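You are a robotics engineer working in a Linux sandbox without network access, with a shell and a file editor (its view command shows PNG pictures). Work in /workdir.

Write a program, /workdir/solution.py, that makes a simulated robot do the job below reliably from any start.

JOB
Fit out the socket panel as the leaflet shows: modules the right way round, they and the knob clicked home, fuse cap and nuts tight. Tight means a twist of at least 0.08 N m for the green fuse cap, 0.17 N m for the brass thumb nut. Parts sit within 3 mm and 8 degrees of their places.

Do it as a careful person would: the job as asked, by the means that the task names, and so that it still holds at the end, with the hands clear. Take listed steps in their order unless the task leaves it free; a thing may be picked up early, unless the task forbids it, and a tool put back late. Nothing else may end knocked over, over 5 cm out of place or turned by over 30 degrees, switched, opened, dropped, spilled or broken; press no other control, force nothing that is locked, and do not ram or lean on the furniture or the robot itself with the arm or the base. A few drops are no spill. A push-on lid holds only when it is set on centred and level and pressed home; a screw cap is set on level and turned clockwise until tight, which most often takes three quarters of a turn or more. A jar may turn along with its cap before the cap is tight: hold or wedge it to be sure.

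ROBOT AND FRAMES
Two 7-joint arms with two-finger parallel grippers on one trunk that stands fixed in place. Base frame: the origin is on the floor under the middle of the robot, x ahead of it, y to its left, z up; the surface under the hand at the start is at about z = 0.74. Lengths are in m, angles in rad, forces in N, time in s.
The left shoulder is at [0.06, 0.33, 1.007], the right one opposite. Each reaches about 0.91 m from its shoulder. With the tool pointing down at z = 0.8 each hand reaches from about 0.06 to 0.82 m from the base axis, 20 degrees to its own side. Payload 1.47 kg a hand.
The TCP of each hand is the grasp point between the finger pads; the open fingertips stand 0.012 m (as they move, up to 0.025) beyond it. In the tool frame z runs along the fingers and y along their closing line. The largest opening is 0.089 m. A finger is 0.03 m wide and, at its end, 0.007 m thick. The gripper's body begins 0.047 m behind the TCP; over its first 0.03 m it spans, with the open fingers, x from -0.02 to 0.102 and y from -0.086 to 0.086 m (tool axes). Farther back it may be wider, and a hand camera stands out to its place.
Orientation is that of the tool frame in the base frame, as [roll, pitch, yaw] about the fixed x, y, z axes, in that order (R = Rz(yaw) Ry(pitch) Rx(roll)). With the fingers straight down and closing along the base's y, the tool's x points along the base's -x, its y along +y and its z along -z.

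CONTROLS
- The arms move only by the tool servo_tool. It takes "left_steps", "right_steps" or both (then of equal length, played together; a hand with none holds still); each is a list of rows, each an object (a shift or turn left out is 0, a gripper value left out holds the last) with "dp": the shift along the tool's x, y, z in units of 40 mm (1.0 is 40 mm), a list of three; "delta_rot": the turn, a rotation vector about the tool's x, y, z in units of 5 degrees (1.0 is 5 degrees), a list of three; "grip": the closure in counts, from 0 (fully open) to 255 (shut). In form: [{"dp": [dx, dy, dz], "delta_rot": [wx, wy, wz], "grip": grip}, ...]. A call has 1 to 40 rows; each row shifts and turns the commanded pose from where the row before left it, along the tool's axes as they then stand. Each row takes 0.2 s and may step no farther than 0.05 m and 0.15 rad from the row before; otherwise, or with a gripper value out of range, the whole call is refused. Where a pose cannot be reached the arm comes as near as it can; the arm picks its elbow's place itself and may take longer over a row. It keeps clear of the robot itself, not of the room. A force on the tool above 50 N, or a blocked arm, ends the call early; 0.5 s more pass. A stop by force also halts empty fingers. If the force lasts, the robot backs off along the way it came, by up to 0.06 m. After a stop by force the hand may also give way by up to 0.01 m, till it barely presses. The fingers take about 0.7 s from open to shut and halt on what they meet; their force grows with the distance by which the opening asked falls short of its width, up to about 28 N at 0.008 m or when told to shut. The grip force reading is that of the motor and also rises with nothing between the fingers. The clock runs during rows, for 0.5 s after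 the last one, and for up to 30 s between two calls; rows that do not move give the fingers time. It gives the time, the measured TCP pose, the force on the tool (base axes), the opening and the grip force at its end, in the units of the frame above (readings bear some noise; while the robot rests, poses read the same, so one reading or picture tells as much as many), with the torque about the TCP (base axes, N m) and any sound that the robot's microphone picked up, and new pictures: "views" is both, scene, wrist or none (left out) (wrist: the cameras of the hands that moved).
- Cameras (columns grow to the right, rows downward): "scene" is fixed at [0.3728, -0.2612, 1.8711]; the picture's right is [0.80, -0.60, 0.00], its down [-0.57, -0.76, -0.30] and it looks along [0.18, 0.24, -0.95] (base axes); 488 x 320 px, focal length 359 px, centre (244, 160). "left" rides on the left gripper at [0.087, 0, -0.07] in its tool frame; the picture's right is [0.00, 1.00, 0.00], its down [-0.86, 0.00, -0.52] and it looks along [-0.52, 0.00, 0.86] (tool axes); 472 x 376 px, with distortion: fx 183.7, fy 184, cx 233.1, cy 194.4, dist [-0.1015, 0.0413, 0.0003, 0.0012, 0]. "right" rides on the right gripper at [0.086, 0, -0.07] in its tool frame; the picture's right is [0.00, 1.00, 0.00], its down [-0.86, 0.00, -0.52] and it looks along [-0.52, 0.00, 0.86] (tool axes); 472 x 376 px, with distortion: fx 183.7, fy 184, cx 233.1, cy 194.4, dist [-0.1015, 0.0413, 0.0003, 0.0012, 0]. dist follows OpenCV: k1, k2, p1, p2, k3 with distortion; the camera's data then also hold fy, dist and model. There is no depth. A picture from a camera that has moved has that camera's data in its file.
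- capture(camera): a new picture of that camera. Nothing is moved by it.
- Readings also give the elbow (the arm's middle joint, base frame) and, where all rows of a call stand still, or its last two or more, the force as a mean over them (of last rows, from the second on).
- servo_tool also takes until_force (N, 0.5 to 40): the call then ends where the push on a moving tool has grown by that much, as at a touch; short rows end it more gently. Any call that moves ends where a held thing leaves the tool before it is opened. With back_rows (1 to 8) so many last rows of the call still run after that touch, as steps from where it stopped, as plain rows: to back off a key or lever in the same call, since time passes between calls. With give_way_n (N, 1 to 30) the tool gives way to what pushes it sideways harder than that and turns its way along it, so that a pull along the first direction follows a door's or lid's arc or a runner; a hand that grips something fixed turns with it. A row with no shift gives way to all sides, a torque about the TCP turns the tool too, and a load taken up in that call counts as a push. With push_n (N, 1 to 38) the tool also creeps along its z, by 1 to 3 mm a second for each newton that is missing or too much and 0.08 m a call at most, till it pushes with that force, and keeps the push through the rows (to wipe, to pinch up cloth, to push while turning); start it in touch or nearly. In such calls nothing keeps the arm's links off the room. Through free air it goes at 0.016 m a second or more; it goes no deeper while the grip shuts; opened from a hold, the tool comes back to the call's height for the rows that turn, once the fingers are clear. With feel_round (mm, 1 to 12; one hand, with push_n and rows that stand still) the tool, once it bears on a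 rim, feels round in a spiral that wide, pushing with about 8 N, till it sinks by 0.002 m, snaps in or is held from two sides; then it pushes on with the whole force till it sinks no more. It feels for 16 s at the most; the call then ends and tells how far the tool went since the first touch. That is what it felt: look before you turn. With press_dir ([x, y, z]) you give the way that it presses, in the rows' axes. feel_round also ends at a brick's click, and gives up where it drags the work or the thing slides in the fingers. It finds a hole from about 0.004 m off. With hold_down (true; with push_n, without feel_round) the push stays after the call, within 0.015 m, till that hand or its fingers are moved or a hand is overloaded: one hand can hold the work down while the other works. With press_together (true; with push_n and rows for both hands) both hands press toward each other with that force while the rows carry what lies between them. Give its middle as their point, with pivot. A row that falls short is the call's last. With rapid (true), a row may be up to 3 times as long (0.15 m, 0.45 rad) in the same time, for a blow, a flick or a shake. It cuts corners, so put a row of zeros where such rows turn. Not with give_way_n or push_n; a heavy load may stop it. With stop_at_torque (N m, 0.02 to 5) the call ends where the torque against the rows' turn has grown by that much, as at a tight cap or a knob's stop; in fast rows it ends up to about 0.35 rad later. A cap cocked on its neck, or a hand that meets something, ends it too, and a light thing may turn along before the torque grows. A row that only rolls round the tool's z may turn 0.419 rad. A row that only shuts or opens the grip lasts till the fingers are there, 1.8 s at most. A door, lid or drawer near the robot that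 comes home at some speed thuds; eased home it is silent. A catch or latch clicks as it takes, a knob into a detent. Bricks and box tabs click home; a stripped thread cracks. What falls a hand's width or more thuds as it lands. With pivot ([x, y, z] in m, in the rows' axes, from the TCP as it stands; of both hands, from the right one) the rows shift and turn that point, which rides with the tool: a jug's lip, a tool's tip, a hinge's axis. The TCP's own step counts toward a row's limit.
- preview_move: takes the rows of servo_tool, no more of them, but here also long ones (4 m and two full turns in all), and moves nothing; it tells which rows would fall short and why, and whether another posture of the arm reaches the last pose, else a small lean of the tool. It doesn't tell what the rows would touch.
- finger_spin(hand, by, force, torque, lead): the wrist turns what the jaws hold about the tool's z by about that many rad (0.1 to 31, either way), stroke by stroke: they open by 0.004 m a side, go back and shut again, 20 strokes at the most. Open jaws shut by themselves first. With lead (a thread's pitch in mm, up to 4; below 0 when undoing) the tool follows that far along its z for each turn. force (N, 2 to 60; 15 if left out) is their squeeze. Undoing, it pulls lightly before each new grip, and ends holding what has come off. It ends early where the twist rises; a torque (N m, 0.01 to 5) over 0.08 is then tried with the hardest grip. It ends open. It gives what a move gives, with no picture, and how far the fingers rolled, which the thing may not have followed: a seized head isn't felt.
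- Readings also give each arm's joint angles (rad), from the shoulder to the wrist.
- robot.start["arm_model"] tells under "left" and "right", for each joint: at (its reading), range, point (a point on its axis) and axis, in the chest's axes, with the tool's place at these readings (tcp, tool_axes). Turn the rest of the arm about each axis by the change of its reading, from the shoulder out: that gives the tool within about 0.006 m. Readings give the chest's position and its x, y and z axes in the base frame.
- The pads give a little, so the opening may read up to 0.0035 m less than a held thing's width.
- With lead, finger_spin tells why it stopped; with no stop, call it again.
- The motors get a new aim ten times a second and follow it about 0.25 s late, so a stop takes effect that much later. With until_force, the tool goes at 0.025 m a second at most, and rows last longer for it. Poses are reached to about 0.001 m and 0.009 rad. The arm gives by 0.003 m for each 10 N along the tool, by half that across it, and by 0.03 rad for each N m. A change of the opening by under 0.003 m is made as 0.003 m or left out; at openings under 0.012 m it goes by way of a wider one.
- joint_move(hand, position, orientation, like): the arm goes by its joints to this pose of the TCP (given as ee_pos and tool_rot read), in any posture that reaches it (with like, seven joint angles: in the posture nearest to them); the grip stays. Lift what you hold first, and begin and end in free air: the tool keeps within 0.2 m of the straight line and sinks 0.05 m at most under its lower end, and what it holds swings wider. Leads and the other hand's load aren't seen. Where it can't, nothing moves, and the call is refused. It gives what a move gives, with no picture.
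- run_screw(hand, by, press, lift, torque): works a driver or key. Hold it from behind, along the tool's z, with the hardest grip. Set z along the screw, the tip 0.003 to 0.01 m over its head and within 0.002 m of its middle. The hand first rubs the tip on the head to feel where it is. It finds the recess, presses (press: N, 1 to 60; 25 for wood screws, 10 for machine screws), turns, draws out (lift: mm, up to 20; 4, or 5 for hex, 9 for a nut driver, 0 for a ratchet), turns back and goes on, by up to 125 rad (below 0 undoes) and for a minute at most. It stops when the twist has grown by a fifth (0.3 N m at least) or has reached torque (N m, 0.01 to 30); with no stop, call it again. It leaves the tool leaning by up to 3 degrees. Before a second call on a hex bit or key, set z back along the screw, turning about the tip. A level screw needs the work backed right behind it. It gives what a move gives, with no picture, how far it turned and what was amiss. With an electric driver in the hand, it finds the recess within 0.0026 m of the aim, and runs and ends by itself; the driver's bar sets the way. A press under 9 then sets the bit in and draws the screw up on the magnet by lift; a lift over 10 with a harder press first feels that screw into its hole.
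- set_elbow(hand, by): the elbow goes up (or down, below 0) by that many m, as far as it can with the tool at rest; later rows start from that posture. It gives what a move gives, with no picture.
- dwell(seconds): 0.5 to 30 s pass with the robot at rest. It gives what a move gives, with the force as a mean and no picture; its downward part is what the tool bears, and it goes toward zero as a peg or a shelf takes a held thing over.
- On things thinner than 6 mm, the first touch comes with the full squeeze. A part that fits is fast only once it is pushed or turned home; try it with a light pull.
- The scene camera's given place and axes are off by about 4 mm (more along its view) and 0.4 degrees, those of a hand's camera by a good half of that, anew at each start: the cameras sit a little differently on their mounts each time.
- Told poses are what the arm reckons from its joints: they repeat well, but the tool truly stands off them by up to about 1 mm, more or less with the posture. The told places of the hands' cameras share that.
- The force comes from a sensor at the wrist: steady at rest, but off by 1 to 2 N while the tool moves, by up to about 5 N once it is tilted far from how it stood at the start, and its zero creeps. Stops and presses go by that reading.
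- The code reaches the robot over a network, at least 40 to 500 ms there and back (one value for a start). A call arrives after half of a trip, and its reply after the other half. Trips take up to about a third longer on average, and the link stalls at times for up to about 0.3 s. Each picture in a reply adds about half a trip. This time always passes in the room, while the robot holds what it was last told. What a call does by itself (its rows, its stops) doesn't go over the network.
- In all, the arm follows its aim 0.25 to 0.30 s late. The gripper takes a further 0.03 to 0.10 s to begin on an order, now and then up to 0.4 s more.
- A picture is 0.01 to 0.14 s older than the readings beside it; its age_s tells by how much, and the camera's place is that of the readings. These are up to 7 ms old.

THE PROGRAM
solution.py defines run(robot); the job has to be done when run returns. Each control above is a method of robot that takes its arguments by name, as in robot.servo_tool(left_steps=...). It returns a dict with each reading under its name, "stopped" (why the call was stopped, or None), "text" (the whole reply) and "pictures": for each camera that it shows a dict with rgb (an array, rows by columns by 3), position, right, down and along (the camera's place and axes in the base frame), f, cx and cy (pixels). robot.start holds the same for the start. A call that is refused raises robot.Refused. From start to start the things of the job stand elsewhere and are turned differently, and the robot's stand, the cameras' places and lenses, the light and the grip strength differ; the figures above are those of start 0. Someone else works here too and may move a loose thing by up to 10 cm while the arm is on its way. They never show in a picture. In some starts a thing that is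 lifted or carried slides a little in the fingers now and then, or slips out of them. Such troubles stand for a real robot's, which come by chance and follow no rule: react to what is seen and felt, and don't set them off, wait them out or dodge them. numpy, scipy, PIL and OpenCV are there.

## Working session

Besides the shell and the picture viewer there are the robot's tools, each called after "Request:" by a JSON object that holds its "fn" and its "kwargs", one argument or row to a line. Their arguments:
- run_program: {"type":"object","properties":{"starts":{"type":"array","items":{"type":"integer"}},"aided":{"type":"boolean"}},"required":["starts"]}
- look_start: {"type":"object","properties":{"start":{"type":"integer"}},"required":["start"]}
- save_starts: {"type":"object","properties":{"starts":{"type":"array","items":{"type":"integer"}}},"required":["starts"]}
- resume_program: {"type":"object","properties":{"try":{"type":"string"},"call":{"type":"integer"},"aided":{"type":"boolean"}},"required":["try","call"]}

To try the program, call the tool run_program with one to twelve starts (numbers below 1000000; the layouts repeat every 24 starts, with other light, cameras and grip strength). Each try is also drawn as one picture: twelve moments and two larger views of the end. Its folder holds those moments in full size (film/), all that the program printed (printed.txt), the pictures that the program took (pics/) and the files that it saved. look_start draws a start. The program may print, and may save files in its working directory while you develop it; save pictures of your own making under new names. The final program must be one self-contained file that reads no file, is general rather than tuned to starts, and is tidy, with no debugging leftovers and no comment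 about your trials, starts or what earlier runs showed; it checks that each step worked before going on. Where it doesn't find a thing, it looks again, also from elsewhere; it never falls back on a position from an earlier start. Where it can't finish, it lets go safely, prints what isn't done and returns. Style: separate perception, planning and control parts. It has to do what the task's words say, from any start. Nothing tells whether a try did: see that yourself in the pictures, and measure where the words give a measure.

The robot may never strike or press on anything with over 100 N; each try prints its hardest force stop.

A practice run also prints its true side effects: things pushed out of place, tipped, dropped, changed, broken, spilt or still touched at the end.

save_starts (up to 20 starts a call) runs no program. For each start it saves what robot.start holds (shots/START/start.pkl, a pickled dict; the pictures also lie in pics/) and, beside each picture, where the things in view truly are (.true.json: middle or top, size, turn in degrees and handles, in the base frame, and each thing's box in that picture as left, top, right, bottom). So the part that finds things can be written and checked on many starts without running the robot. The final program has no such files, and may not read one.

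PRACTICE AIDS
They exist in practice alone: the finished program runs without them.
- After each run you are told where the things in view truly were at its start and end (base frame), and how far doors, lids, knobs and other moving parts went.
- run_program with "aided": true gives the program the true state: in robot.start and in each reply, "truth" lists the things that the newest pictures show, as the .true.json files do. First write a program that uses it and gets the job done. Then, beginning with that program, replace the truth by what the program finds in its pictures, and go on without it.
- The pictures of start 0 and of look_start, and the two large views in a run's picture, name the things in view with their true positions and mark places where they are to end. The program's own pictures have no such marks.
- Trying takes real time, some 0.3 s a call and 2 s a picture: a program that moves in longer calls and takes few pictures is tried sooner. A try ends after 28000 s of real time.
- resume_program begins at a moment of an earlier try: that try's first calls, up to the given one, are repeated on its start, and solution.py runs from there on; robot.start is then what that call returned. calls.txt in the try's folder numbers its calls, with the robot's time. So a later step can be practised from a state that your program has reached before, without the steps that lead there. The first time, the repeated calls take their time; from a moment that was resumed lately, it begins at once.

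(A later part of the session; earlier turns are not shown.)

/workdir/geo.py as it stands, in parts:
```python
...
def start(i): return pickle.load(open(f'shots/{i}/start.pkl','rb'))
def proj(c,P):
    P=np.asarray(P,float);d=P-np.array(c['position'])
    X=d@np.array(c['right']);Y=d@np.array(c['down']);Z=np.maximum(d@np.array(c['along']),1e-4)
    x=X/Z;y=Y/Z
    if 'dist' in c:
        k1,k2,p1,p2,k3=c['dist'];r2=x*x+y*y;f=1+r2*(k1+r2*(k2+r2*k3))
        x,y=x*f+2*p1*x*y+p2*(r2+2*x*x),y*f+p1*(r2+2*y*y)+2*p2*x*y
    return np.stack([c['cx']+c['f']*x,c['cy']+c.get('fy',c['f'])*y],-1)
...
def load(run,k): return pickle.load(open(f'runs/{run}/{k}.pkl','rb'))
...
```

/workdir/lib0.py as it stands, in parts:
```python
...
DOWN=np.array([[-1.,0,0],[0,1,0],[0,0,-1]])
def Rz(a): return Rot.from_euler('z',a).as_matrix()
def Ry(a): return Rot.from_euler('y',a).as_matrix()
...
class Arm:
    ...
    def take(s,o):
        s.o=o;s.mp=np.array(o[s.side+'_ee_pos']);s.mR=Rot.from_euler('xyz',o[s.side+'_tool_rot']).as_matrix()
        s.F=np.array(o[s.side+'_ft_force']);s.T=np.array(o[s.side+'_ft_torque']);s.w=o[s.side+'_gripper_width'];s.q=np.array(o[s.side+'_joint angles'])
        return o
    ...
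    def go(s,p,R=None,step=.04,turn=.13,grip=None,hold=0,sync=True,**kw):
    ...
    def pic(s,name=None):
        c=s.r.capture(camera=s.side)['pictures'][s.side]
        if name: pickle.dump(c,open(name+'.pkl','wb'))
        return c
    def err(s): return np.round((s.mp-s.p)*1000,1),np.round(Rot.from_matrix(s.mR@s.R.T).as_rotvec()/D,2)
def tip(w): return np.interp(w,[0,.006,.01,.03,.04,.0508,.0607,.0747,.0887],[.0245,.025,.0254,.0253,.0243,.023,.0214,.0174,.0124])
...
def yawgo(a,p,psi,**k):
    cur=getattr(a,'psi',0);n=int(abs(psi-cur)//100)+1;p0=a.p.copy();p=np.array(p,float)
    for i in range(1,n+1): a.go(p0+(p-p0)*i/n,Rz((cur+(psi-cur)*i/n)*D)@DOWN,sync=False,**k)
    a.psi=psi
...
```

View /workdir/v/a.png

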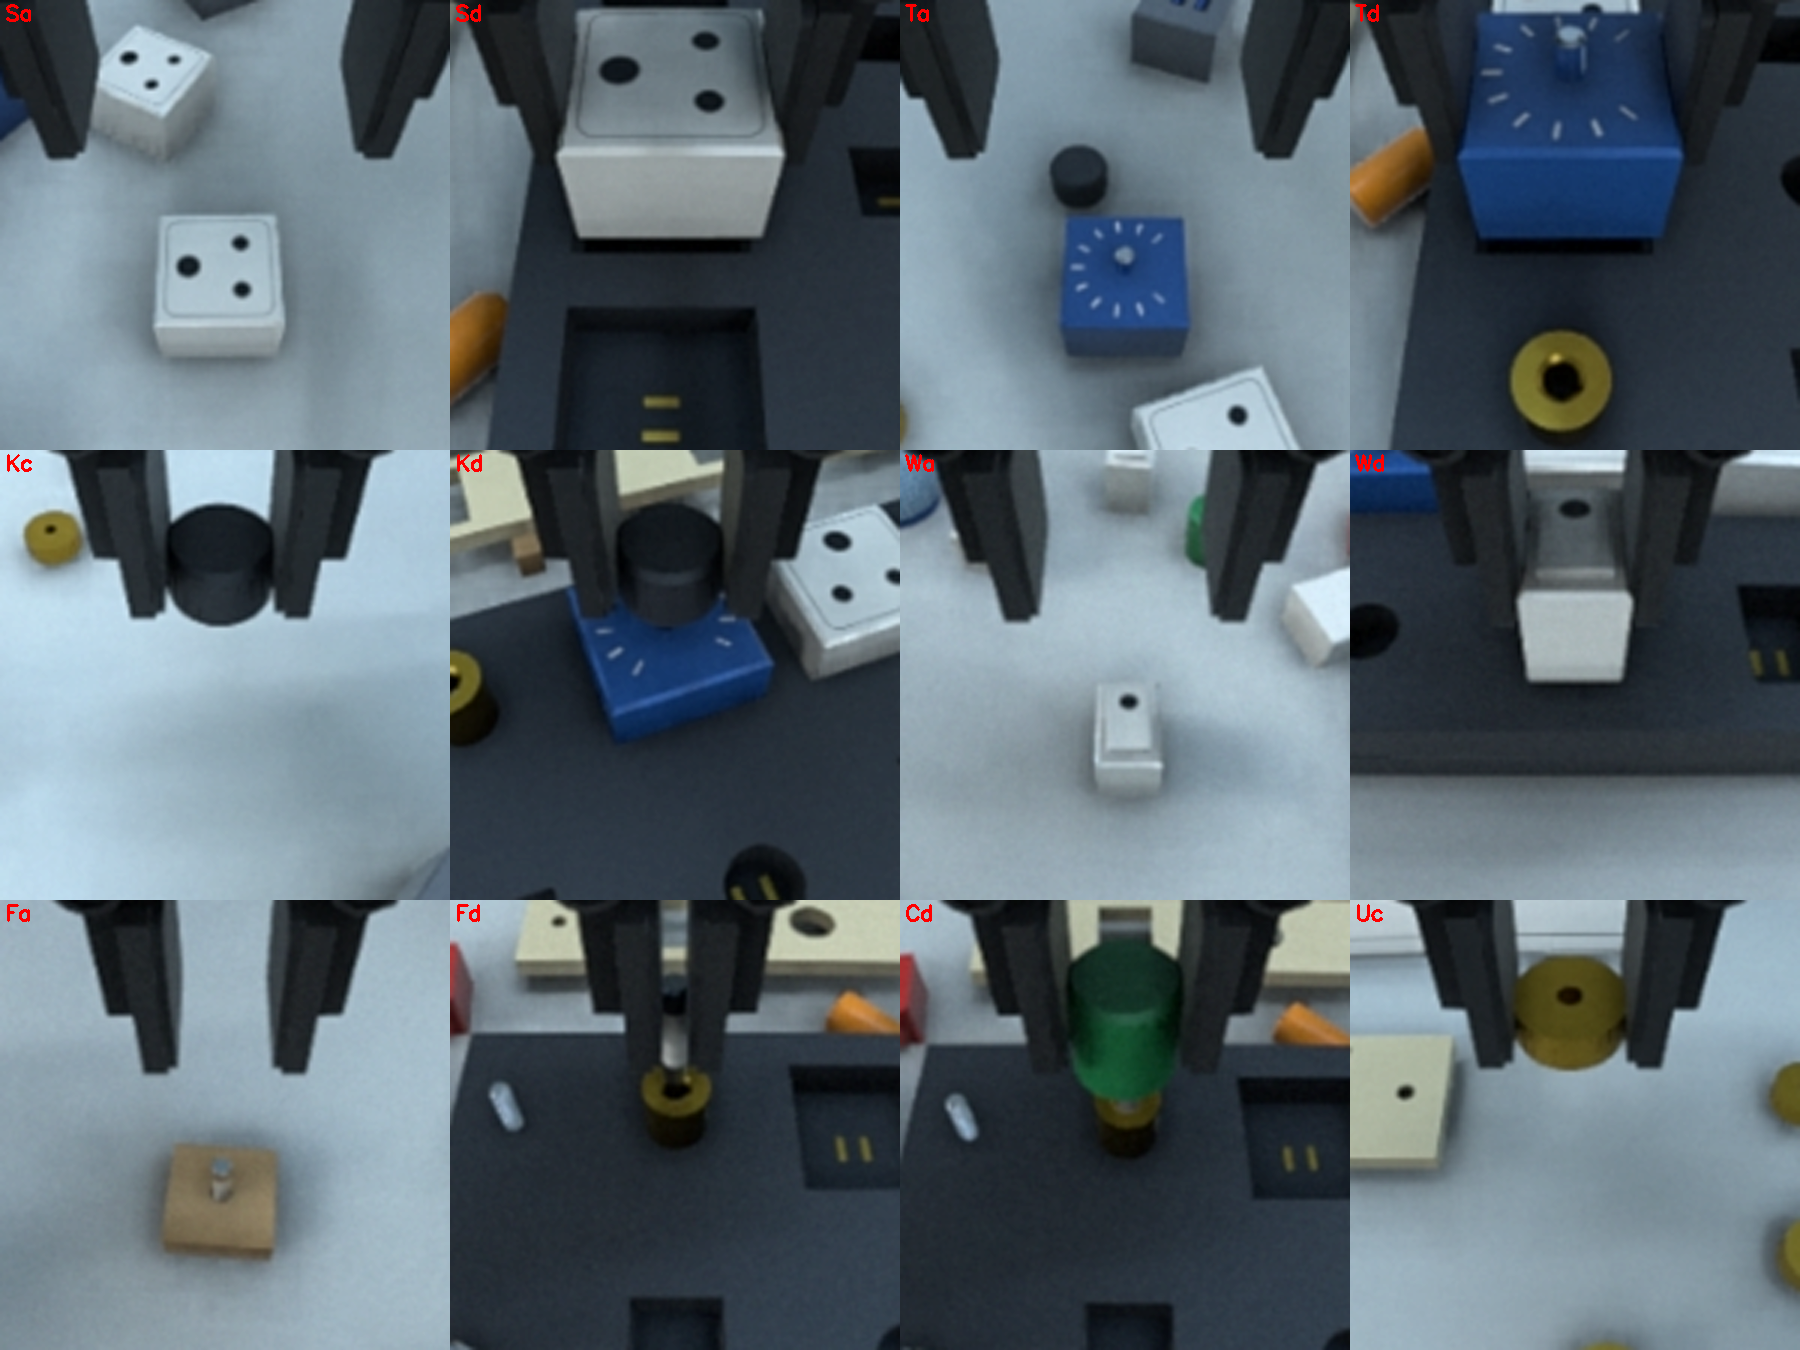

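View /workdir/v/b.png

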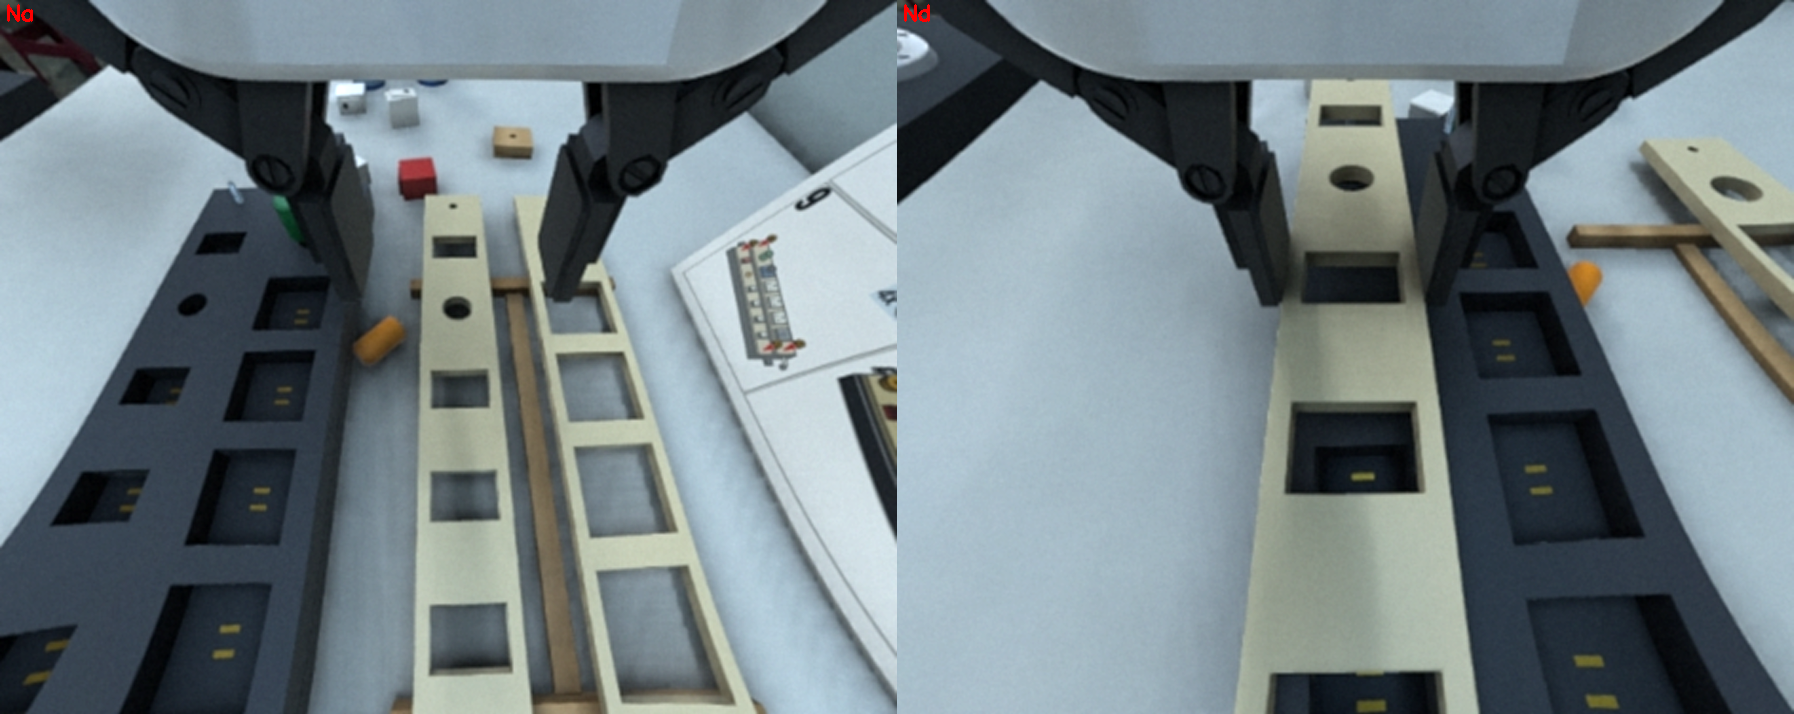

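```bash
cd /workdir
cat lib0.py > solution.py; cat >> solution.py <<'E'
import time
def run(robot):
    t0=time.time()
    r=Arm(robot,'right');l=Arm(robot,'left');data=[]
    T=robot.start['truth']
    n=[t for t in T if 'narrow' in t['name']][0];a=(n['yaw']+90)*D
    C=np.array(n['centre'][:2])-.14*np.array([np.cos(a),np.sin(a)])
    rng=np.random.default_rng(int(abs(C[1])*1e4))
    for k,v in robot.start['pictures'].items(): data.append(dict(tag='start',cam=k,pic=v,w=.0887))
    def az(A,p): return np.arctan2(p[1]-(.33 if A.side=='left' else -.33),p[0]-.06)/D
    def rel(A,p,x): return az(A,p)+(x if A.side=='left' else -x)
    def shot(A,tag,**k):
        data.append(dict(tag=tag,cam=A.side,pic=A.pic(),p=A.mp,R=A.mR,w=A.w,q=A.q,**k))
    def jm(A,p,x,tilt=0):
        s=1 if A.side=='left' else -1
        psi=rel(A,p,x);R=Rz(psi*D)@Ry(-tilt*D)@DOWN
        like=[-s*az(A,p)*D+.25,0,-.25,1.6,-.1,1.4,-np.pi+x*D]
        A.take(robot.joint_move(hand=A.side,position=[float(v) for v in p],orientation=Rot.from_matrix(R).as_euler('xyz').tolist(),like=like));A.p=np.array(p,float);A.R=R;A.psi=psi
        print('jm',A.side,np.round(p,2),x,A.o['clock'],A.err(),A.q)
    jm(r,[.3,-.55,1.05],20);jm(l,[.3,.55,1.05],20)
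    o=robot.capture(camera='scene');data.append(dict(tag='parked',cam='scene',pic=o['pictures']['scene'],w=0))
    T2={(t['name'],tuple(np.round(t['centre'],2))):t for t in T+o['truth']}
    for A,s in((l,1),(r,-1)):
        for i,x in enumerate((30,150,270)):
            p=[C[0],C[1]+s*.1,.89]
            if i==0: jm(A,[p[0],p[1],.93],x)
            yawgo(A,p,rel(A,p,x));shot(A,'calib')
        for p,x in(([.62,C[1]+s*.3,.95],180),([.70,C[1]+s*.3,.95],15),([.47,C[1]+s*.3,.95],15)):
            yawgo(A,p,rel(A,p,x));shot(A,'survey')
        for t in sorted(T2.values(),key=lambda t:t['centre'][0]):
            c=np.array(t['centre'])
            if 'plate' in t['name'] or (c[1]-C[1])*s<-.02 or (s<0 and 'pilot' in t['name']): continue
            x0=rng.uniform(20,160)
            for x in ((x0,x0+180) if t['tilt']>45 else (x0,)):
                sh=np.array([.06,.33*s]);d=c[:2]-sh;dist=np.linalg.norm(d)
                if dist>.70: x=15
                p=sh+d/dist*min(dist,.70);p=[p[0],p[1],.86 if (c[1]-C[1])*s>.37 else .84]
                A.go([A.p[0],A.p[1],.88],sync=False)
                yawgo(A,[p[0],p[1],.88],rel(A,p,x));A.go(p,sync=False);shot(A,'close',part=t)
                if dist>.70:break
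        A.go([A.p[0],A.p[1],.95],sync=False)
        jm(A,[.3,.55*s,1.05],20)
    o=robot.capture(camera='scene');data.append(dict(tag='end',cam='scene',pic=o['pictures']['scene'],w=0))
    pickle.dump(dict(data=data,truth=list(T2.values()),end=o['truth'],C=C,yaw=a),open('data.pkl','wb'))
    print(robot.preview_move(left_steps=[{'dp':[-10,0,0]},{'dp':[-10,0,0]},{'dp':[20,0,0],'delta_rot':[0,0,40]}]),file=open('prev.txt','w'))
    print('real',time.time()-t0,len(data))
E
```

```text
(no output)
```

Request:
{"fn": "run_program", "kwargs": {
  "starts": [0,1,3,5],
  "aided": true
}}

```text
start 0: the program ran to its end; ended at 188 s after 126 calls; force stops 0; side effects: none; picture: runs/008_start0/film.png
truly, at the start (base frame, m): narrow cover plate middle [0.682, -0.01, 0.756], turned -90.0 degrees; wide cover plate middle [0.762, -0.01, 0.756], turned -90.0 degrees; white socket module middle [0.443, -0.286, 0.756], turned -91.0 degrees; white socket module middle [0.586, -0.395, 0.756], turned -94.0 degrees; white socket module middle [0.613, -0.328, 0.756], turned -126.0 degrees; grey charger module middle [0.624, -0.466, 0.756], turned -134.0 degrees; blue timer module middle [0.685, -0.307, 0.761], turned -82.0 degrees; white switch module middle [0.454, 0.239, 0.757], turned -102.0 degrees; white switch module middle [0.532, 0.363, 0.751], turned 172.0 degrees; white switch module middle [0.584, 0.215, 0.751], turned 62.0 degrees; white switch module middle [0.61, 0.349, 0.751], turned 48.0 degrees; red switch module middle [0.637, 0.28, 0.757], turned -94.0 degrees; amber pilot light middle [0.388, 0.081, 0.749], turned 170.0 degrees; black timer knob middle [0.685, -0.397, 0.748], turned 81.0 degrees; green fuse cap middle [0.765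, 0.337, 0.754], turned 122.0 degrees; brass thumb nut middle [0.779, -0.283, 0.746], turned 20.0 degrees
truly, at the end (base frame, m): white cartridge fuse middle [0.719, 0.272, 0.76], turned 122.0 degrees; narrow cover plate middle [0.682, -0.01, 0.756], turned -90.0 degrees; wide cover plate middle [0.762, -0.01, 0.756], turned -90.0 degrees; white socket module middle [0.443, -0.286, 0.756], turned -91.0 degrees; white socket module middle [0.586, -0.395, 0.756], turned -94.0 degrees; white socket module middle [0.613, -0.328, 0.756], turned -126.0 degrees; grey charger module middle [0.624, -0.466, 0.756], turned -134.0 degrees; blue timer module middle [0.685, -0.307, 0.761], turned -82.0 degrees; white switch module middle [0.454, 0.239, 0.757], turned -102.0 degrees; white switch module middle [0.532, 0.363, 0.751], turned 172.0 degrees; white switch module middle [0.584, 0.215, 0.751], turned 62.0 degrees; white switch module middle [0.61, 0.349, 0.751], turned 48.0 degrees; red switch module middle [0.637, 0.28, 0.757], turned -94.0 degrees; amber pilot light middle [0.388, 0.081, 0.749], turned 170.0 degrees; black timer knob middle [0.685, -0.397, 0.748], turned 81.0 degrees; green fuse cap middle [0.765, 0.337, 0.754], turned 122.0 degrees
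jm right [ 0.3  -0.55  1.05] 20 2.4 (array([-0.3,  0.4,  0. ]), array([-0.09, -0.07, -0.15])) [-0.016 -0.641 -0.538  2.279 -0.316  1.436 -2.464]
jm left [0.3  0.55 1.05] 20 3.9 (array([-0.8,  1.1, -0.2]), array([-0.17, -0.34,  0.09])) [-0.014 -0.642 -0.546  2.279 -0.312  1.435 -2.473]
jm left [0.54 0.09 0.93] 30 6.0 (array([-0.1, -1.1, -0.8]), array([0.2 , 0.13, 0.06])) [ 0.436  0.264  0.03   1.819 -0.01   1.065 -2.606]
jm left [0.3  0.55 1.05] 20 113.0 (array([0.6, 0.2, 0. ]), array([-0.2 , -0.13, -0.14])) [-0.003 -0.639 -0.548  2.276 -0.316  1.438 -2.468]
jm right [ 0.54 -0.11  0.93] 30 114.9 (array([-0.5,  0.8, -0.7]), array([ 0.1 ,  0.11, -0.13])) [ 0.367  0.232  0.068  1.862 -0.016  1.047 -2.604]
jm right [ 0.3  -0.55  1.05] 20 188.1 (array([ 0.6, -0.2,  0.1]), array([0.06, 0.13, 0.2 ])) [-0.003 -0.637 -0.546  2.274 -0.318  1.44  -2.47 ]
real 114.74391555786133 35

start 1: the program ran to its end; ended at 208 s after 125 calls; force stops 0; side effects: none; picture: runs/008_start1/film.png
truly, at the start (base frame, m): white cartridge fuse middle [0.767, 0.285, 0.76], turned 85.0 degrees; narrow cover plate middle [0.7, -0.03, 0.756], turned -90.0 degrees; wide cover plate middle [0.78, -0.03, 0.756], turned -90.0 degrees; white socket module middle [0.48, -0.328, 0.756], turned -71.0 degrees; white socket module middle [0.54, -0.409, 0.756], turned -101.0 degrees; white socket module middle [0.613, -0.317, 0.756], turned -90.0 degrees; grey charger module middle [0.544, -0.511, 0.756], turned -131.0 degrees; blue timer module middle [0.621, -0.383, 0.761], turned -109.0 degrees; white switch module middle [0.509, 0.284, 0.757], turned -66.0 degrees; white switch module middle [0.584, 0.382, 0.751], turned -106.0 degrees; white switch module middle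 [0.602, 0.227, 0.751], turned 45.0 degrees; white switch module middle [0.648, 0.343, 0.757], turned -74.0 degrees; red switch module middle [0.668, 0.213, 0.751], turned -172.0 degrees; amber pilot light middle [0.649, 0.037, 0.749], turned -135.0 degrees; black timer knob middle [0.621, -0.443, 0.748], turned 95.0 degrees; green fuse cap middle [0.626, 0.291, 0.754], turned -22.0 degrees
truly, at the end (base frame, m): white cartridge fuse middle [0.767, 0.285, 0.76], turned 85.0 degrees; narrow cover plate middle [0.7, -0.03, 0.756], turned -90.0 degrees; wide cover plate middle [0.78, -0.03, 0.756], turned -90.0 degrees; white socket module middle [0.48, -0.328, 0.756], turned -71.0 degrees; white socket module middle [0.54, -0.409, 0.756], turned -101.0 degrees; white socket module middle [0.613, -0.317, 0.756], turned -90.0 degrees; grey charger module middle [0.544, -0.511, 0.756], turned -131.0 degrees; blue timer module middle [0.621, -0.383, 0.761], turned -109.0 degrees; white switch module middle [0.509, 0.284, 0.757], turned -66.0 degrees; white switch module middle [0.584, 0.382, 0.751], turned -106.0 degrees; white switch module middle [0.602, 0.227, 0.751], turned 45.0 degrees; white switch module middle [0.648, 0.343, 0.757], turned -74.0 degrees; red switch module middle [0.668, 0.213, 0.751], turned -172.0 degrees; amber pilot light middle [0.649, 0.037, 0.749], turned -135.0 degrees; black timer knob middle [0.621, -0.443, 0.748], turned 95.0 degrees; green fuse cap middle [0.626, 0.291, 0.754], turned -22.0 degrees
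jm right [ 0.3  -0.55  1.05] 20 1.9 (array([-1. , -0.7,  0.2]), array([ 0.25, -0.23,  0.2 ])) [-0.01  -0.644 -0.546  2.278 -0.314  1.438 -2.475]
jm left [0.3  0.55 1.05] 20 4.4 (array([ 0.5, -0.9,  0. ]), array([-0.27,  0.1 , -0.08])) [-0.003 -0.639 -0.546  2.274 -0.314  1.442 -2.466]
jm left [0.56 0.07 0.93] 30 7.6 (array([0.3, 1. , 0.5]), array([-0.09, -0.  ,  0.14])) [ 0.457  0.34   0.023  1.707 -0.007  1.094 -2.613]
jm left [0.3  0.55 1.05] 20 147.3 (array([-0.4,  0.1, -0.1]), array([-0.01,  0.11, -0.08])) [-0.017 -0.635 -0.538  2.276 -0.312  1.438 -2.473]
jm right [ 0.56 -0.13  0.93] 30 150.1 (array([ 0.7, -1.5,  0.9]), array([ 0.09, -0.01, -0.2 ])) [ 3.680e-01  2.580e-01  1.000e-02  1.820e+00 -2.000e-03  1.063e+00
 -2.616e+00]
jm right [ 0.3  -0.55  1.05] 20 207.3 (array([ 0. , -0.1, -0.4]), array([0.14, 0.11, 0.02])) [-0.007 -0.637 -0.545  2.276 -0.316  1.44  -2.468]
real 124.07474946975708 35

start 3: the program ran to its end; ended at 123 s after 104 calls; force stops 6, the hardest at 58 N; side effects: none; picture: runs/008_start3/film.png
truly, at the start (base frame, m): white cartridge fuse middle [0.777, 0.364, 0.76], turned 76.0 degrees; narrow cover plate middle [0.695, 0.105, 0.756], turned -88.0 degrees; wide cover plate middle [0.775, 0.108, 0.756], turned -88.0 degrees; white socket module middle [0.507, -0.143, 0.756], turned -55.0 degrees; white socket module middle [0.454, -0.247, 0.756], turned -128.0 degrees; white socket module middle [0.599, -0.161, 0.756], turned 80.0 degrees; grey charger module middle [0.622, -0.245, 0.756], turned 148.0 degrees; blue timer module middle [0.69, -0.151, 0.761], turned -53.0 degrees; white switch module middle [0.456, 0.296, 0.757], turned -61.0 degrees; white switch module middle [0.474, 0.391, 0.757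], turned -57.0 degrees; white switch module middle [0.577, 0.405, 0.757], turned -92.0 degrees; white switch module middle [0.521, 0.463, 0.757], turned -78.0 degrees; red switch module middle [0.643, 0.38, 0.757], turned -98.0 degrees; amber pilot light middle [0.516, 0.344, 0.749], turned -20.0 degrees; black timer knob middle [0.672, -0.356, 0.748], turned -67.0 degrees; green fuse cap middle [0.771, 0.465, 0.754], turned -35.0 degrees
truly, at the end (base frame, m): white cartridge fuse middle [0.777, 0.364, 0.76], turned 76.0 degrees; narrow cover plate middle [0.695, 0.105, 0.756], turned -88.0 degrees; wide cover plate middle [0.775, 0.108, 0.756], turned -88.0 degrees; white socket module middle [0.507, -0.143, 0.756], turned -55.0 degrees; white socket module middle [0.454, -0.247, 0.756], turned -128.0 degrees; white socket module middle [0.599, -0.161, 0.756], turned 80.0 degrees; grey charger module middle [0.622, -0.245, 0.756], turned 148.0 degrees; blue timer module middle [0.69, -0.151, 0.761], turned -53.0 degrees; white switch module middle [0.456, 0.296, 0.757], turned -61.0 degrees; white switch module middle [0.474, 0.391, 0.757], turned -57.0 degrees; white switch module middle [0.577, 0.405, 0.757], turned -92.0 degrees; white switch module middle [0.521, 0.463, 0.757], turned -78.0 degrees; red switch module middle [0.643, 0.38, 0.757], turned -98.0 degrees; amber pilot light middle [0.516, 0.344, 0.749], turned -20.0 degrees; black timer knob middle [0.672, -0.356, 0.748], turned -67.0 degrees; green fuse cap middle [0.771, 0.465, 0.754], turned -35.0 degrees
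jm right [ 0.3  -0.55  1.05] 20 1.4 (array([109.8, 114.8,  17.6]), array([-3.45, -0.17, 20.88])) [ 0.19  -0.443 -0.36   2.155 -0.209  1.388 -2.515]
jm left [0.3  0.55 1.05] 20 3.4 (array([ 0. ,  1.1, -0.6]), array([-0.02, -0.03, -0.02])) [-0.01  -0.639 -0.543  2.278 -0.316  1.438 -2.47 ]
jm left [0.56 0.2  0.93] 30 5.2 (array([-0.4, -0.8, -0.7]), array([ 0.  ,  0.12, -0.08])) [ 0.312  0.175 -0.056  1.937  0.01   1.031 -2.623]
jm left [0.3  0.55 1.05] 20 75.3 (array([0.6, 0.6, 0. ]), array([-0.17,  0.05,  0.21])) [-2.000e-03 -6.390e-01 -5.480e-01  2.274e+00 -3.180e-01  1.442e+00
 -2.461e+00]
jm right [0.56 0.   0.93] 30 76.2 (array([-139.9, -431.5,  138.3]), array([ -2.85,  -2.52, -44.1 ])) [ 0.201 -0.435 -0.354  2.149 -0.209  1.379 -2.524]
jm right [ 0.3  -0.55  1.05] 20 122.6 (array([ -1.2, 116.1,  11.7]), array([  -7.48,  -16.8 , -114.2 ])) [-0.159 -0.867 -0.014  2.498 -0.271  1.433 -0.185]
real 84.45308184623718 32

start 5: the program ran to its end; ended at 162 s after 115 calls; force stops 0; side effects: none; picture: runs/008_start5/film.png
truly, at the start (base frame, m): narrow cover plate middle [0.707, 0.022, 0.756], turned -87.0 degrees; wide cover plate middle [0.787, 0.026, 0.756], turned -87.0 degrees; white socket module middle [0.549, -0.291, 0.756], turned -103.0 degrees; white socket module middle [0.437, -0.413, 0.756], turned -31.0 degrees; white socket module middle [0.621, -0.252, 0.756], turned -180.0 degrees; grey charger module middle [0.694, -0.441, 0.756], turned 176.0 degrees; blue timer module middle [0.688, -0.239, 0.761], turned -147.0 degrees; white switch module middle [0.425, 0.228, 0.757], turned -88.0 degrees; white switch module middle [0.518, 0.4, 0.751], turned -109.0 degrees; white switch module middle [0.575, 0.298, 0.757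], turned -65.0 degrees; white switch module middle [0.491, 0.284, 0.751], turned -102.0 degrees; red switch module middle [0.696, 0.323, 0.757], turned -110.0 degrees; amber pilot light middle [0.878, 0.324, 0.749], turned -122.0 degrees; black timer knob middle [0.559, -0.376, 0.748], turned 83.0 degrees; green fuse cap middle [0.918, 0.372, 0.754], turned 175.0 degrees; brass thumb nut middle [0.675, -0.299, 0.746], turned 83.0 degrees
truly, at the end (base frame, m): white cartridge fuse middle [0.769, 0.29, 0.76], turned 74.0 degrees; narrow cover plate middle [0.707, 0.022, 0.756], turned -87.0 degrees; wide cover plate middle [0.787, 0.026, 0.756], turned -87.0 degrees; white socket module middle [0.549, -0.291, 0.756], turned -103.0 degrees; white socket module middle [0.437, -0.413, 0.756], turned -31.0 degrees; white socket module middle [0.621, -0.252, 0.756], turned -180.0 degrees; grey charger module middle [0.694, -0.441, 0.756], turned 176.0 degrees; blue timer module middle [0.688, -0.239, 0.761], turned -147.0 degrees; white switch module middle [0.425, 0.228, 0.757], turned -88.0 degrees; white switch module middle [0.518, 0.4, 0.751], turned -109.0 degrees; white switch module middle [0.575, 0.298, 0.757], turned -65.0 degrees; white switch module middle [0.491, 0.284, 0.751], turned -102.0 degrees; red switch module middle [0.696, 0.323, 0.757], turned -110.0 degrees; amber pilot light middle [0.878, 0.324, 0.749], turned -122.0 degrees; black timer knob middle [0.559, -0.376, 0.748], turned 83.0 degrees; green fuse cap middle [0.918, 0.372, 0.754], turned 175.0 degrees
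jm right [ 0.3  -0.55  1.05] 20 2.4 (array([ 1.8,  4.6, -1. ]), array([-1.16,  0.72,  0.99])) [-0.007 -0.641 -0.522  2.286 -0.33   1.438 -2.461]
jm left [0.3  0.55 1.05] 20 4.0 (array([-0.7,  0.7, -1. ]), array([-0.05, -0.34,  0.2 ])) [-0.005 -0.648 -0.55   2.283 -0.319  1.435 -2.463]
jm left [0.57 0.11 0.93] 30 6.1 (array([ 0.2, -0.6,  0. ]), array([ 0.12, -0.22,  0.09])) [ 0.363  0.3    0.045  1.766 -0.017  1.073 -2.602]
jm left [0.3  0.55 1.05] 20 94.5 (array([0.8, 0.1, 0.2]), array([ 0.02,  0.03, -0.08])) [ 0.009 -0.644 -0.553  2.274 -0.325  1.443 -2.459]
jm right [ 0.57 -0.09  0.93] 30 97.2 (array([ 0.5, -1.7,  1. ]), array([ 0.09, -0.01, -0.14])) [ 0.374  0.339  0.082  1.709 -0.03   1.093 -2.599]
jm right [ 0.3  -0.55  1.05] 20 161.7 (array([1.7, 3.7, 2.5]), array([-1.73,  0.09,  1.1 ])) [-0.003 -0.653 -0.52   2.286 -0.339  1.436 -2.457]
real 102.0682122707367 33
```

```bash
cd /workdir; ls runs; cat $(ls -d runs/* | tail -1)/printed.txt | cut -c1-200;  cat $(ls -d runs/* | tail -1)/prev.txt | cut -c1-1500
```

```text
002_start1
004_start1
005_start1
006_start1
007_start1
008_start0
008_start1
008_start3
008_start5
jm right [ 0.3  -0.55  1.05] 20 2.4 (array([ 1.8,  4.6, -1. ]), array([-1.16,  0.72,  0.99])) [-0.007 -0.641 -0.522  2.286 -0.33   1.438 -2.461]
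jm left [0.3  0.55 1.05] 20 4.0 (array([-0.7,  0.7, -1. ]), array([-0.05, -0.34,  0.2 ])) [-0.005 -0.648 -0.55   2.283 -0.319  1.435 -2.463]
jm left [0.57 0.11 0.93] 30 6.1 (array([ 0.2, -0.6,  0. ]), array([ 0.12, -0.22,  0.09])) [ 0.363  0.3    0.045  1.766 -0.017  1.073 -2.602]
jm left [0.3  0.55 1.05] 20 94.5 (array([0.8, 0.1, 0.2]), array([ 0.02,  0.03, -0.08])) [ 0.009 -0.644 -0.553  2.274 -0.325  1.443 -2.459]
jm right [ 0.57 -0.09  0.93] 30 97.2 (array([ 0.5, -1.7,  1. ]), array([ 0.09, -0.01, -0.14])) [ 0.374  0.339  0.082  1.709 -0.03   1.093 -2.599]
jm right [ 0.3  -0.55  1.05] 20 161.7 (array([1.7, 3.7, 2.5]), array([-1.73,  0.09,  1.1 ])) [-0.003 -0.653 -0.52   2.286 -0.339  1.436 -2.457]
real 102.0682122707367 33
{'stopped': None, 'text': 'left hand would fall short: row 1, 2, 3 (row 1: joint 7 at its end (1 is at the shoulder); short by 0.059 m and 0.0 rad; another posture of the arm reaches the last pose)', 'left hand would fall short': 'row 1, 2, 3 (row 1: joint 7 at its end (1 is at the shoulder); short by 0.059 m and 0.0 rad; another posture of the arm reaches the last pose)', 'truth': [{'name': 'white cartridge fuse', 'centre': [0.769, 0.29, 0.76], 'size': [0.006, 0.006, 0.032], 'yaw': 74.0, 'tilt': 0, 'foot_top_z': [0.744, 0.776]}, {'name': 'narrow cover plate', 'centre': [0.707, 0.022, 0.756], 'size': [0.41, 0.046, 0.008], 'yaw': -87.0, 'tilt': 0, 'foot_top_z': [0.752, 0.76]}, {'name': 'wide cover plate', 'centre': [0.787, 0.026, 0.756], 'size': [0.41, 0.056, 0.008], 'yaw': -87.0, 'tilt': 0, 'foot_top_z': [0.752, 0.76]}, {'name': 'white socket module', 'centre': [0.549, -0.291, 0.756], 'size': [0.042, 0.042, 0.032], 'yaw': -103.0, 'tilt': 0, 'foot_top_z': [0.74, 0.772]}, {'name': 'white socket module', 'centre': [0.437, -0.413, 0.756], 'size': [0.042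, 0.042, 0.032], 'yaw': -31.0, 'tilt': 0, 'foot_top_z': [0.74, 0.772]}, {'name': 'white socket module', 'centre': [0.621, -0.252, 0.756], 'size': [0.042, 0.042, 0.032], 'yaw': -180.0, 'tilt': 0, 'foot_top_z': [0.74, 0.772]}, {'name': 'grey charger module', 'centre': [0.694, -0.441, 0.756], 'size': [0.042, 0.042, 0.032], 'yaw': 176.0, 'tilt': 0, 'foot_top_z': [0.74, 0.772]}, {'name': 'blue timer module', 'centre': [0.688, -0.239, 0.
```

```bash
cd /workdir; head -8 runs/008_start3/calls.txt | cut -c1-250; python3 - <<'E'
from geo import *
ims=[]
for s in (0,1,3,5):
    d=load(f'008_start{s}','data')
    for x in d['data']:
        if x['tag']=='parked': ims.append(cv2.convertScaleAbs(cv2.resize(x['pic']['rgb'][...,::-1],None,fx=1.7,fy=1.7,interpolation=cv2.INTER_CUBIC),alpha=1.4));print(s,x['pic']['position'])
cv2.imwrite('v/a.png',np.vstack([np.hstack(ims[:2]),np.hstack(ims[2:])]))
for i in range(28):
    s=start(i);print(i,s['pictures']['scene']['position'],s['left_ee_pos'],s['right_ee_pos'],s['pictures']['left']['f'],s['pictures']['left']['rgb'].shape[:2])
E
```

```text
1 1.4 s joint_move
2 3.4 s joint_move
3 3.5 s capture
4 5.2 s joint_move
5 6.0 s servo_tool
6 6.1 s capture
7 8.7 s servo_tool
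8 11.2 s servo_tool
0 [ 0.3728 -0.2612  1.8711]
1 [ 0.198  -0.1875  1.7975]
3 [0.4196 0.163  1.8613]
5 [ 0.3585 -0.2556  1.8929]
0 [ 0.3728 -0.2612  1.8711] [0.4068, 0.2221, 1.0897] [0.4132, -0.2075, 1.0652] 183.7 (376, 472)
1 [ 0.198  -0.1875  1.7975] [0.4078, 0.2185, 1.0311] [0.4438, -0.1309, 1.0296] 183.7 (376, 472)
2 [ 0.2046 -0.2317  1.8004] [0.4426, 0.1356, 1.0483] [0.433, -0.164, 1.0243] 183.7 (376, 472)
3 [0.4196 0.163  1.8613] [0.3856, 0.3042, 1.0755] [0.451, -0.1046, 1.0323] 183.7 (376, 472)
4 [ 0.1725 -0.3024  2.1848] [0.4513, 0.1029, 1.0327] [0.4095, -0.2157, 1.084] 183.7 (376, 472)
5 [ 0.3585 -0.2556  1.8929] [0.4276, 0.1765, 1.0383] [0.435, -0.1571, 1.0406] 183.7 (376, 472)
6 [0.4116 0.0333 1.8665] [0.4195, 0.1967, 1.0533] [0.4433, -0.1336, 0.998] 183.7 (376, 472)
7 [ 0.3683 -0.1263  1.8464] [0.4005, 0.2326, 1.0335] [0.3672, -0.1361, 1.0802] 183.7 (376, 472)
8 [0.3195 0.5764 1.7558] [0.4162, 0.2024, 1.0731] [0.4513, -0.1019, 1.0531] 183.7 (376, 472)
9 [0.2294 0.805  1.9625] [0.4024, 0.2287, 1.0532] [0.4465, -0.1216, 0.9985] 183.7 (376, 472)
10 [ 0.1878 -0.3079  2.1633] [0.3825, 0.2603, 1.1005] [0.4353, -0.1585, 1.0631] 183.7 (376, 472)
11 [ 0.1607 -0.0661  1.8697] [0.4552, 0.2798, 1.0333] [0.2918, -0.5099, 1.0799] 183.7 (376, 472)
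12 [ 0.3097 -0.0175  1.9143] [0.5536, 0.3388, 1.0239] [0.2972, -0.5037, 1.1012] 183.7 (376, 472)
13 [ 0.3749 -0.1117  1.8886] [0.3916, 0.2466, 1.0492] [0.3757, -0.1096, 1.0801] 183.7 (376, 472)
14 [ 0.3138 -0.033   1.8988] [0.4604, 0.2714, 1.0225] [0.2949, -0.5066, 0.9983] 183.7 (376, 472)
15 [ 0.2003 -0.4069  2.1943] [0.4083, 0.2184, 1.0366] [0.3777, -0.1024, 1.0863] 183.7 (376, 472)
16 [ 0.0933 -0.4408  2.1739] [0.4842, 0.2255, 0.9959] [0.4379, -0.2467, 1.0067] 183.7 (376, 472)
17 [ 0.2344 -0.3706  2.1793] [0.3479, 0.1814, 1.1033] [0.4424, -0.1362, 0.9967] 183.7 (376, 472)
18 [ 0.1869 -0.3049  2.1497] [0.4669, 0.2951, 1.0184] [0.4437, -0.1315, 1.0388] 183.7 (376, 472)
19 [ 0.1717 -0.1854  2.2166] [0.4935, 0.206, 0.9943] [0.2925, -0.5086, 1.0799] 183.7 (376, 472)
20 [ 0.1943 -0.1652  2.2088] [0.3977, 0.2376, 1.0628] [0.4508, -0.105, 1.0526] 183.7 (376, 472)
21 [ 0.213  -0.2625  1.8686] [0.4254, 0.1824, 1.0148] [0.4511, -0.1026, 1.0515] 183.7 (376, 472)
22 [ 0.1697 -0.3412  2.1438] [0.3818, 0.2621, 1.0833] [0.3844, -0.0739, 1.0877] 183.7 (376, 472)
23 [ 0.2788 -0.2487  2.2113] [0.4288, 0.1739, 1.0762] [0.4243, -0.1852, 1.0142] 183.7 (376, 472)
24 [ 0.2718 -0.1932  1.8582] [0.3667, 0.137, 1.0775] [0.4369, -0.1545, 1.0541] 183.7 (376, 472)
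25 [0.4005 0.0761 1.8531] [0.4394, 0.1449, 1.0257] [0.3656, -0.1402, 1.0952] 183.7 (376, 472)
26 [-0.0508  0.9613  1.3745] [0.4959, 0.1981, 0.9942] [0.3682, -0.1346, 1.0778] 183.7 (376, 472)
27 [ 0.3827 -0.1732  1.833 ] [0.4033, 0.2995, 1.0324] [0.4506, -0.1056, 1.0012] 183.7 (376, 472)
```

View /workdir/v/a.png

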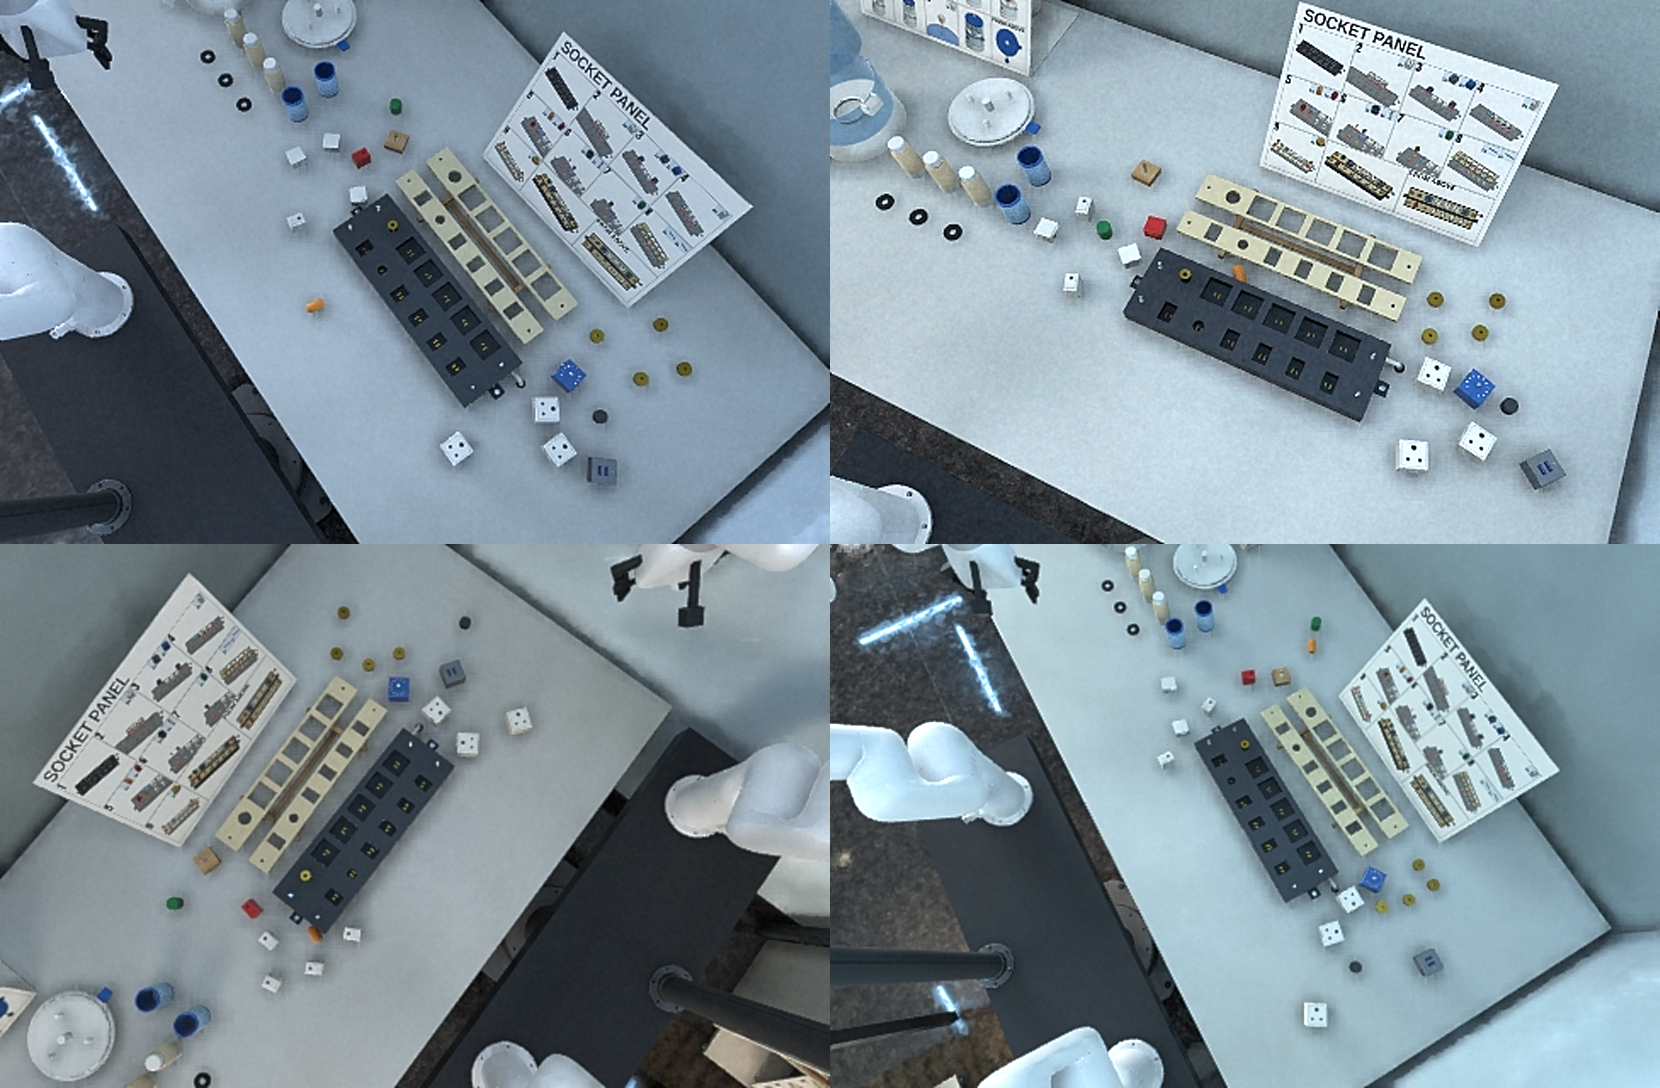

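```bash
cd /workdir; cat >> geo.py <<'E'
def panel_true(i):
    T=json.load(open(f'shots/{i}/pics/000_scene.true.json'))['things']
    n=[t for t in T if 'narrow' in t['name']][0];w=[t for t in T if 'wide' in t['name']][0];a=np.radians(n['yaw']+90)
    return np.array(n['centre'][:2])-.14*np.array([np.cos(a),np.sin(a)]),a
E
python3 - <<'E'
from geo import *
res=.001
vs=np.arange(.65,-.5,-res);us=np.arange(.95,-.8,-res);V,U=np.meshgrid(vs,us,indexing='ij')
S=[]
for i in range(24):
    C,a=panel_true(i);c=start(i)['pictures']['scene']
    X=C[0]+V*np.cos(a)-U*np.sin(a);Y=C[1]+V*np.sin(a)+U*np.cos(a)
    uv=(proj(c,np.stack([X,Y,X*0+.74],-1))-.5).astype('f4')
    im=cv2.remap(c['rgb'][...,::-1].astype('f4'),uv[...,0],uv[...,1],cv2.INTER_LINEAR,borderValue=(np.nan,)*3)
    im=im/np.nanmedian(im[200:850,500:1500].reshape(-1,3),0)*170
    S.append(im.astype('f2'))
m=np.stack([np.nanmedian(np.stack([s[...,k] for s in S]).astype('f4'),0) for k in range(3)],-1)
m=np.nan_to_num(m).clip(0,255).astype('u1')
for v in np.arange(-.4,.65,.1): r=int((.65-v)/res);cv2.line(m,(0,r),(15,r),(0,0,255));cv2.putText(m,'%.1f'%v,(18,r+4),0,.5,(0,0,255))
for u in np.arange(-.7,.95,.1): r=int((.95-u)/res);cv2.line(m,(r,0),(r,15),(0,0,255));cv2.putText(m,'%.1f'%u,(r-12,30),0,.5,(0,0,255))
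col={'socket':(255,0,0),'charger':(90,90,90),'timer m':(255,128,0),'white sw':(255,255,255),'red':(0,0,255),'amber':(0,160,255),'knob':(0,0,0),'cap':(0,160,0),'nut':(0,255,255),'cartr':(255,0,255)}
for i in range(28):
    C,a=panel_true(i)
    for t in json.load(open(f'shots/{i}/pics/000_scene.true.json'))['things']:
        d=np.array(t['centre'][:2])-C;v=d@[np.cos(a),np.sin(a)];u=d@[-np.sin(a),np.cos(a)]
        for k in col:
            if k in t['name']: cv2.circle(m,(int((.95-u)/res),int((.65-v)/res)),4,col[k],-1)
cv2.imwrite('v/a.png',m)
E
```

```text
<stdin>:12: RuntimeWarning: All-NaN slice encountered
```

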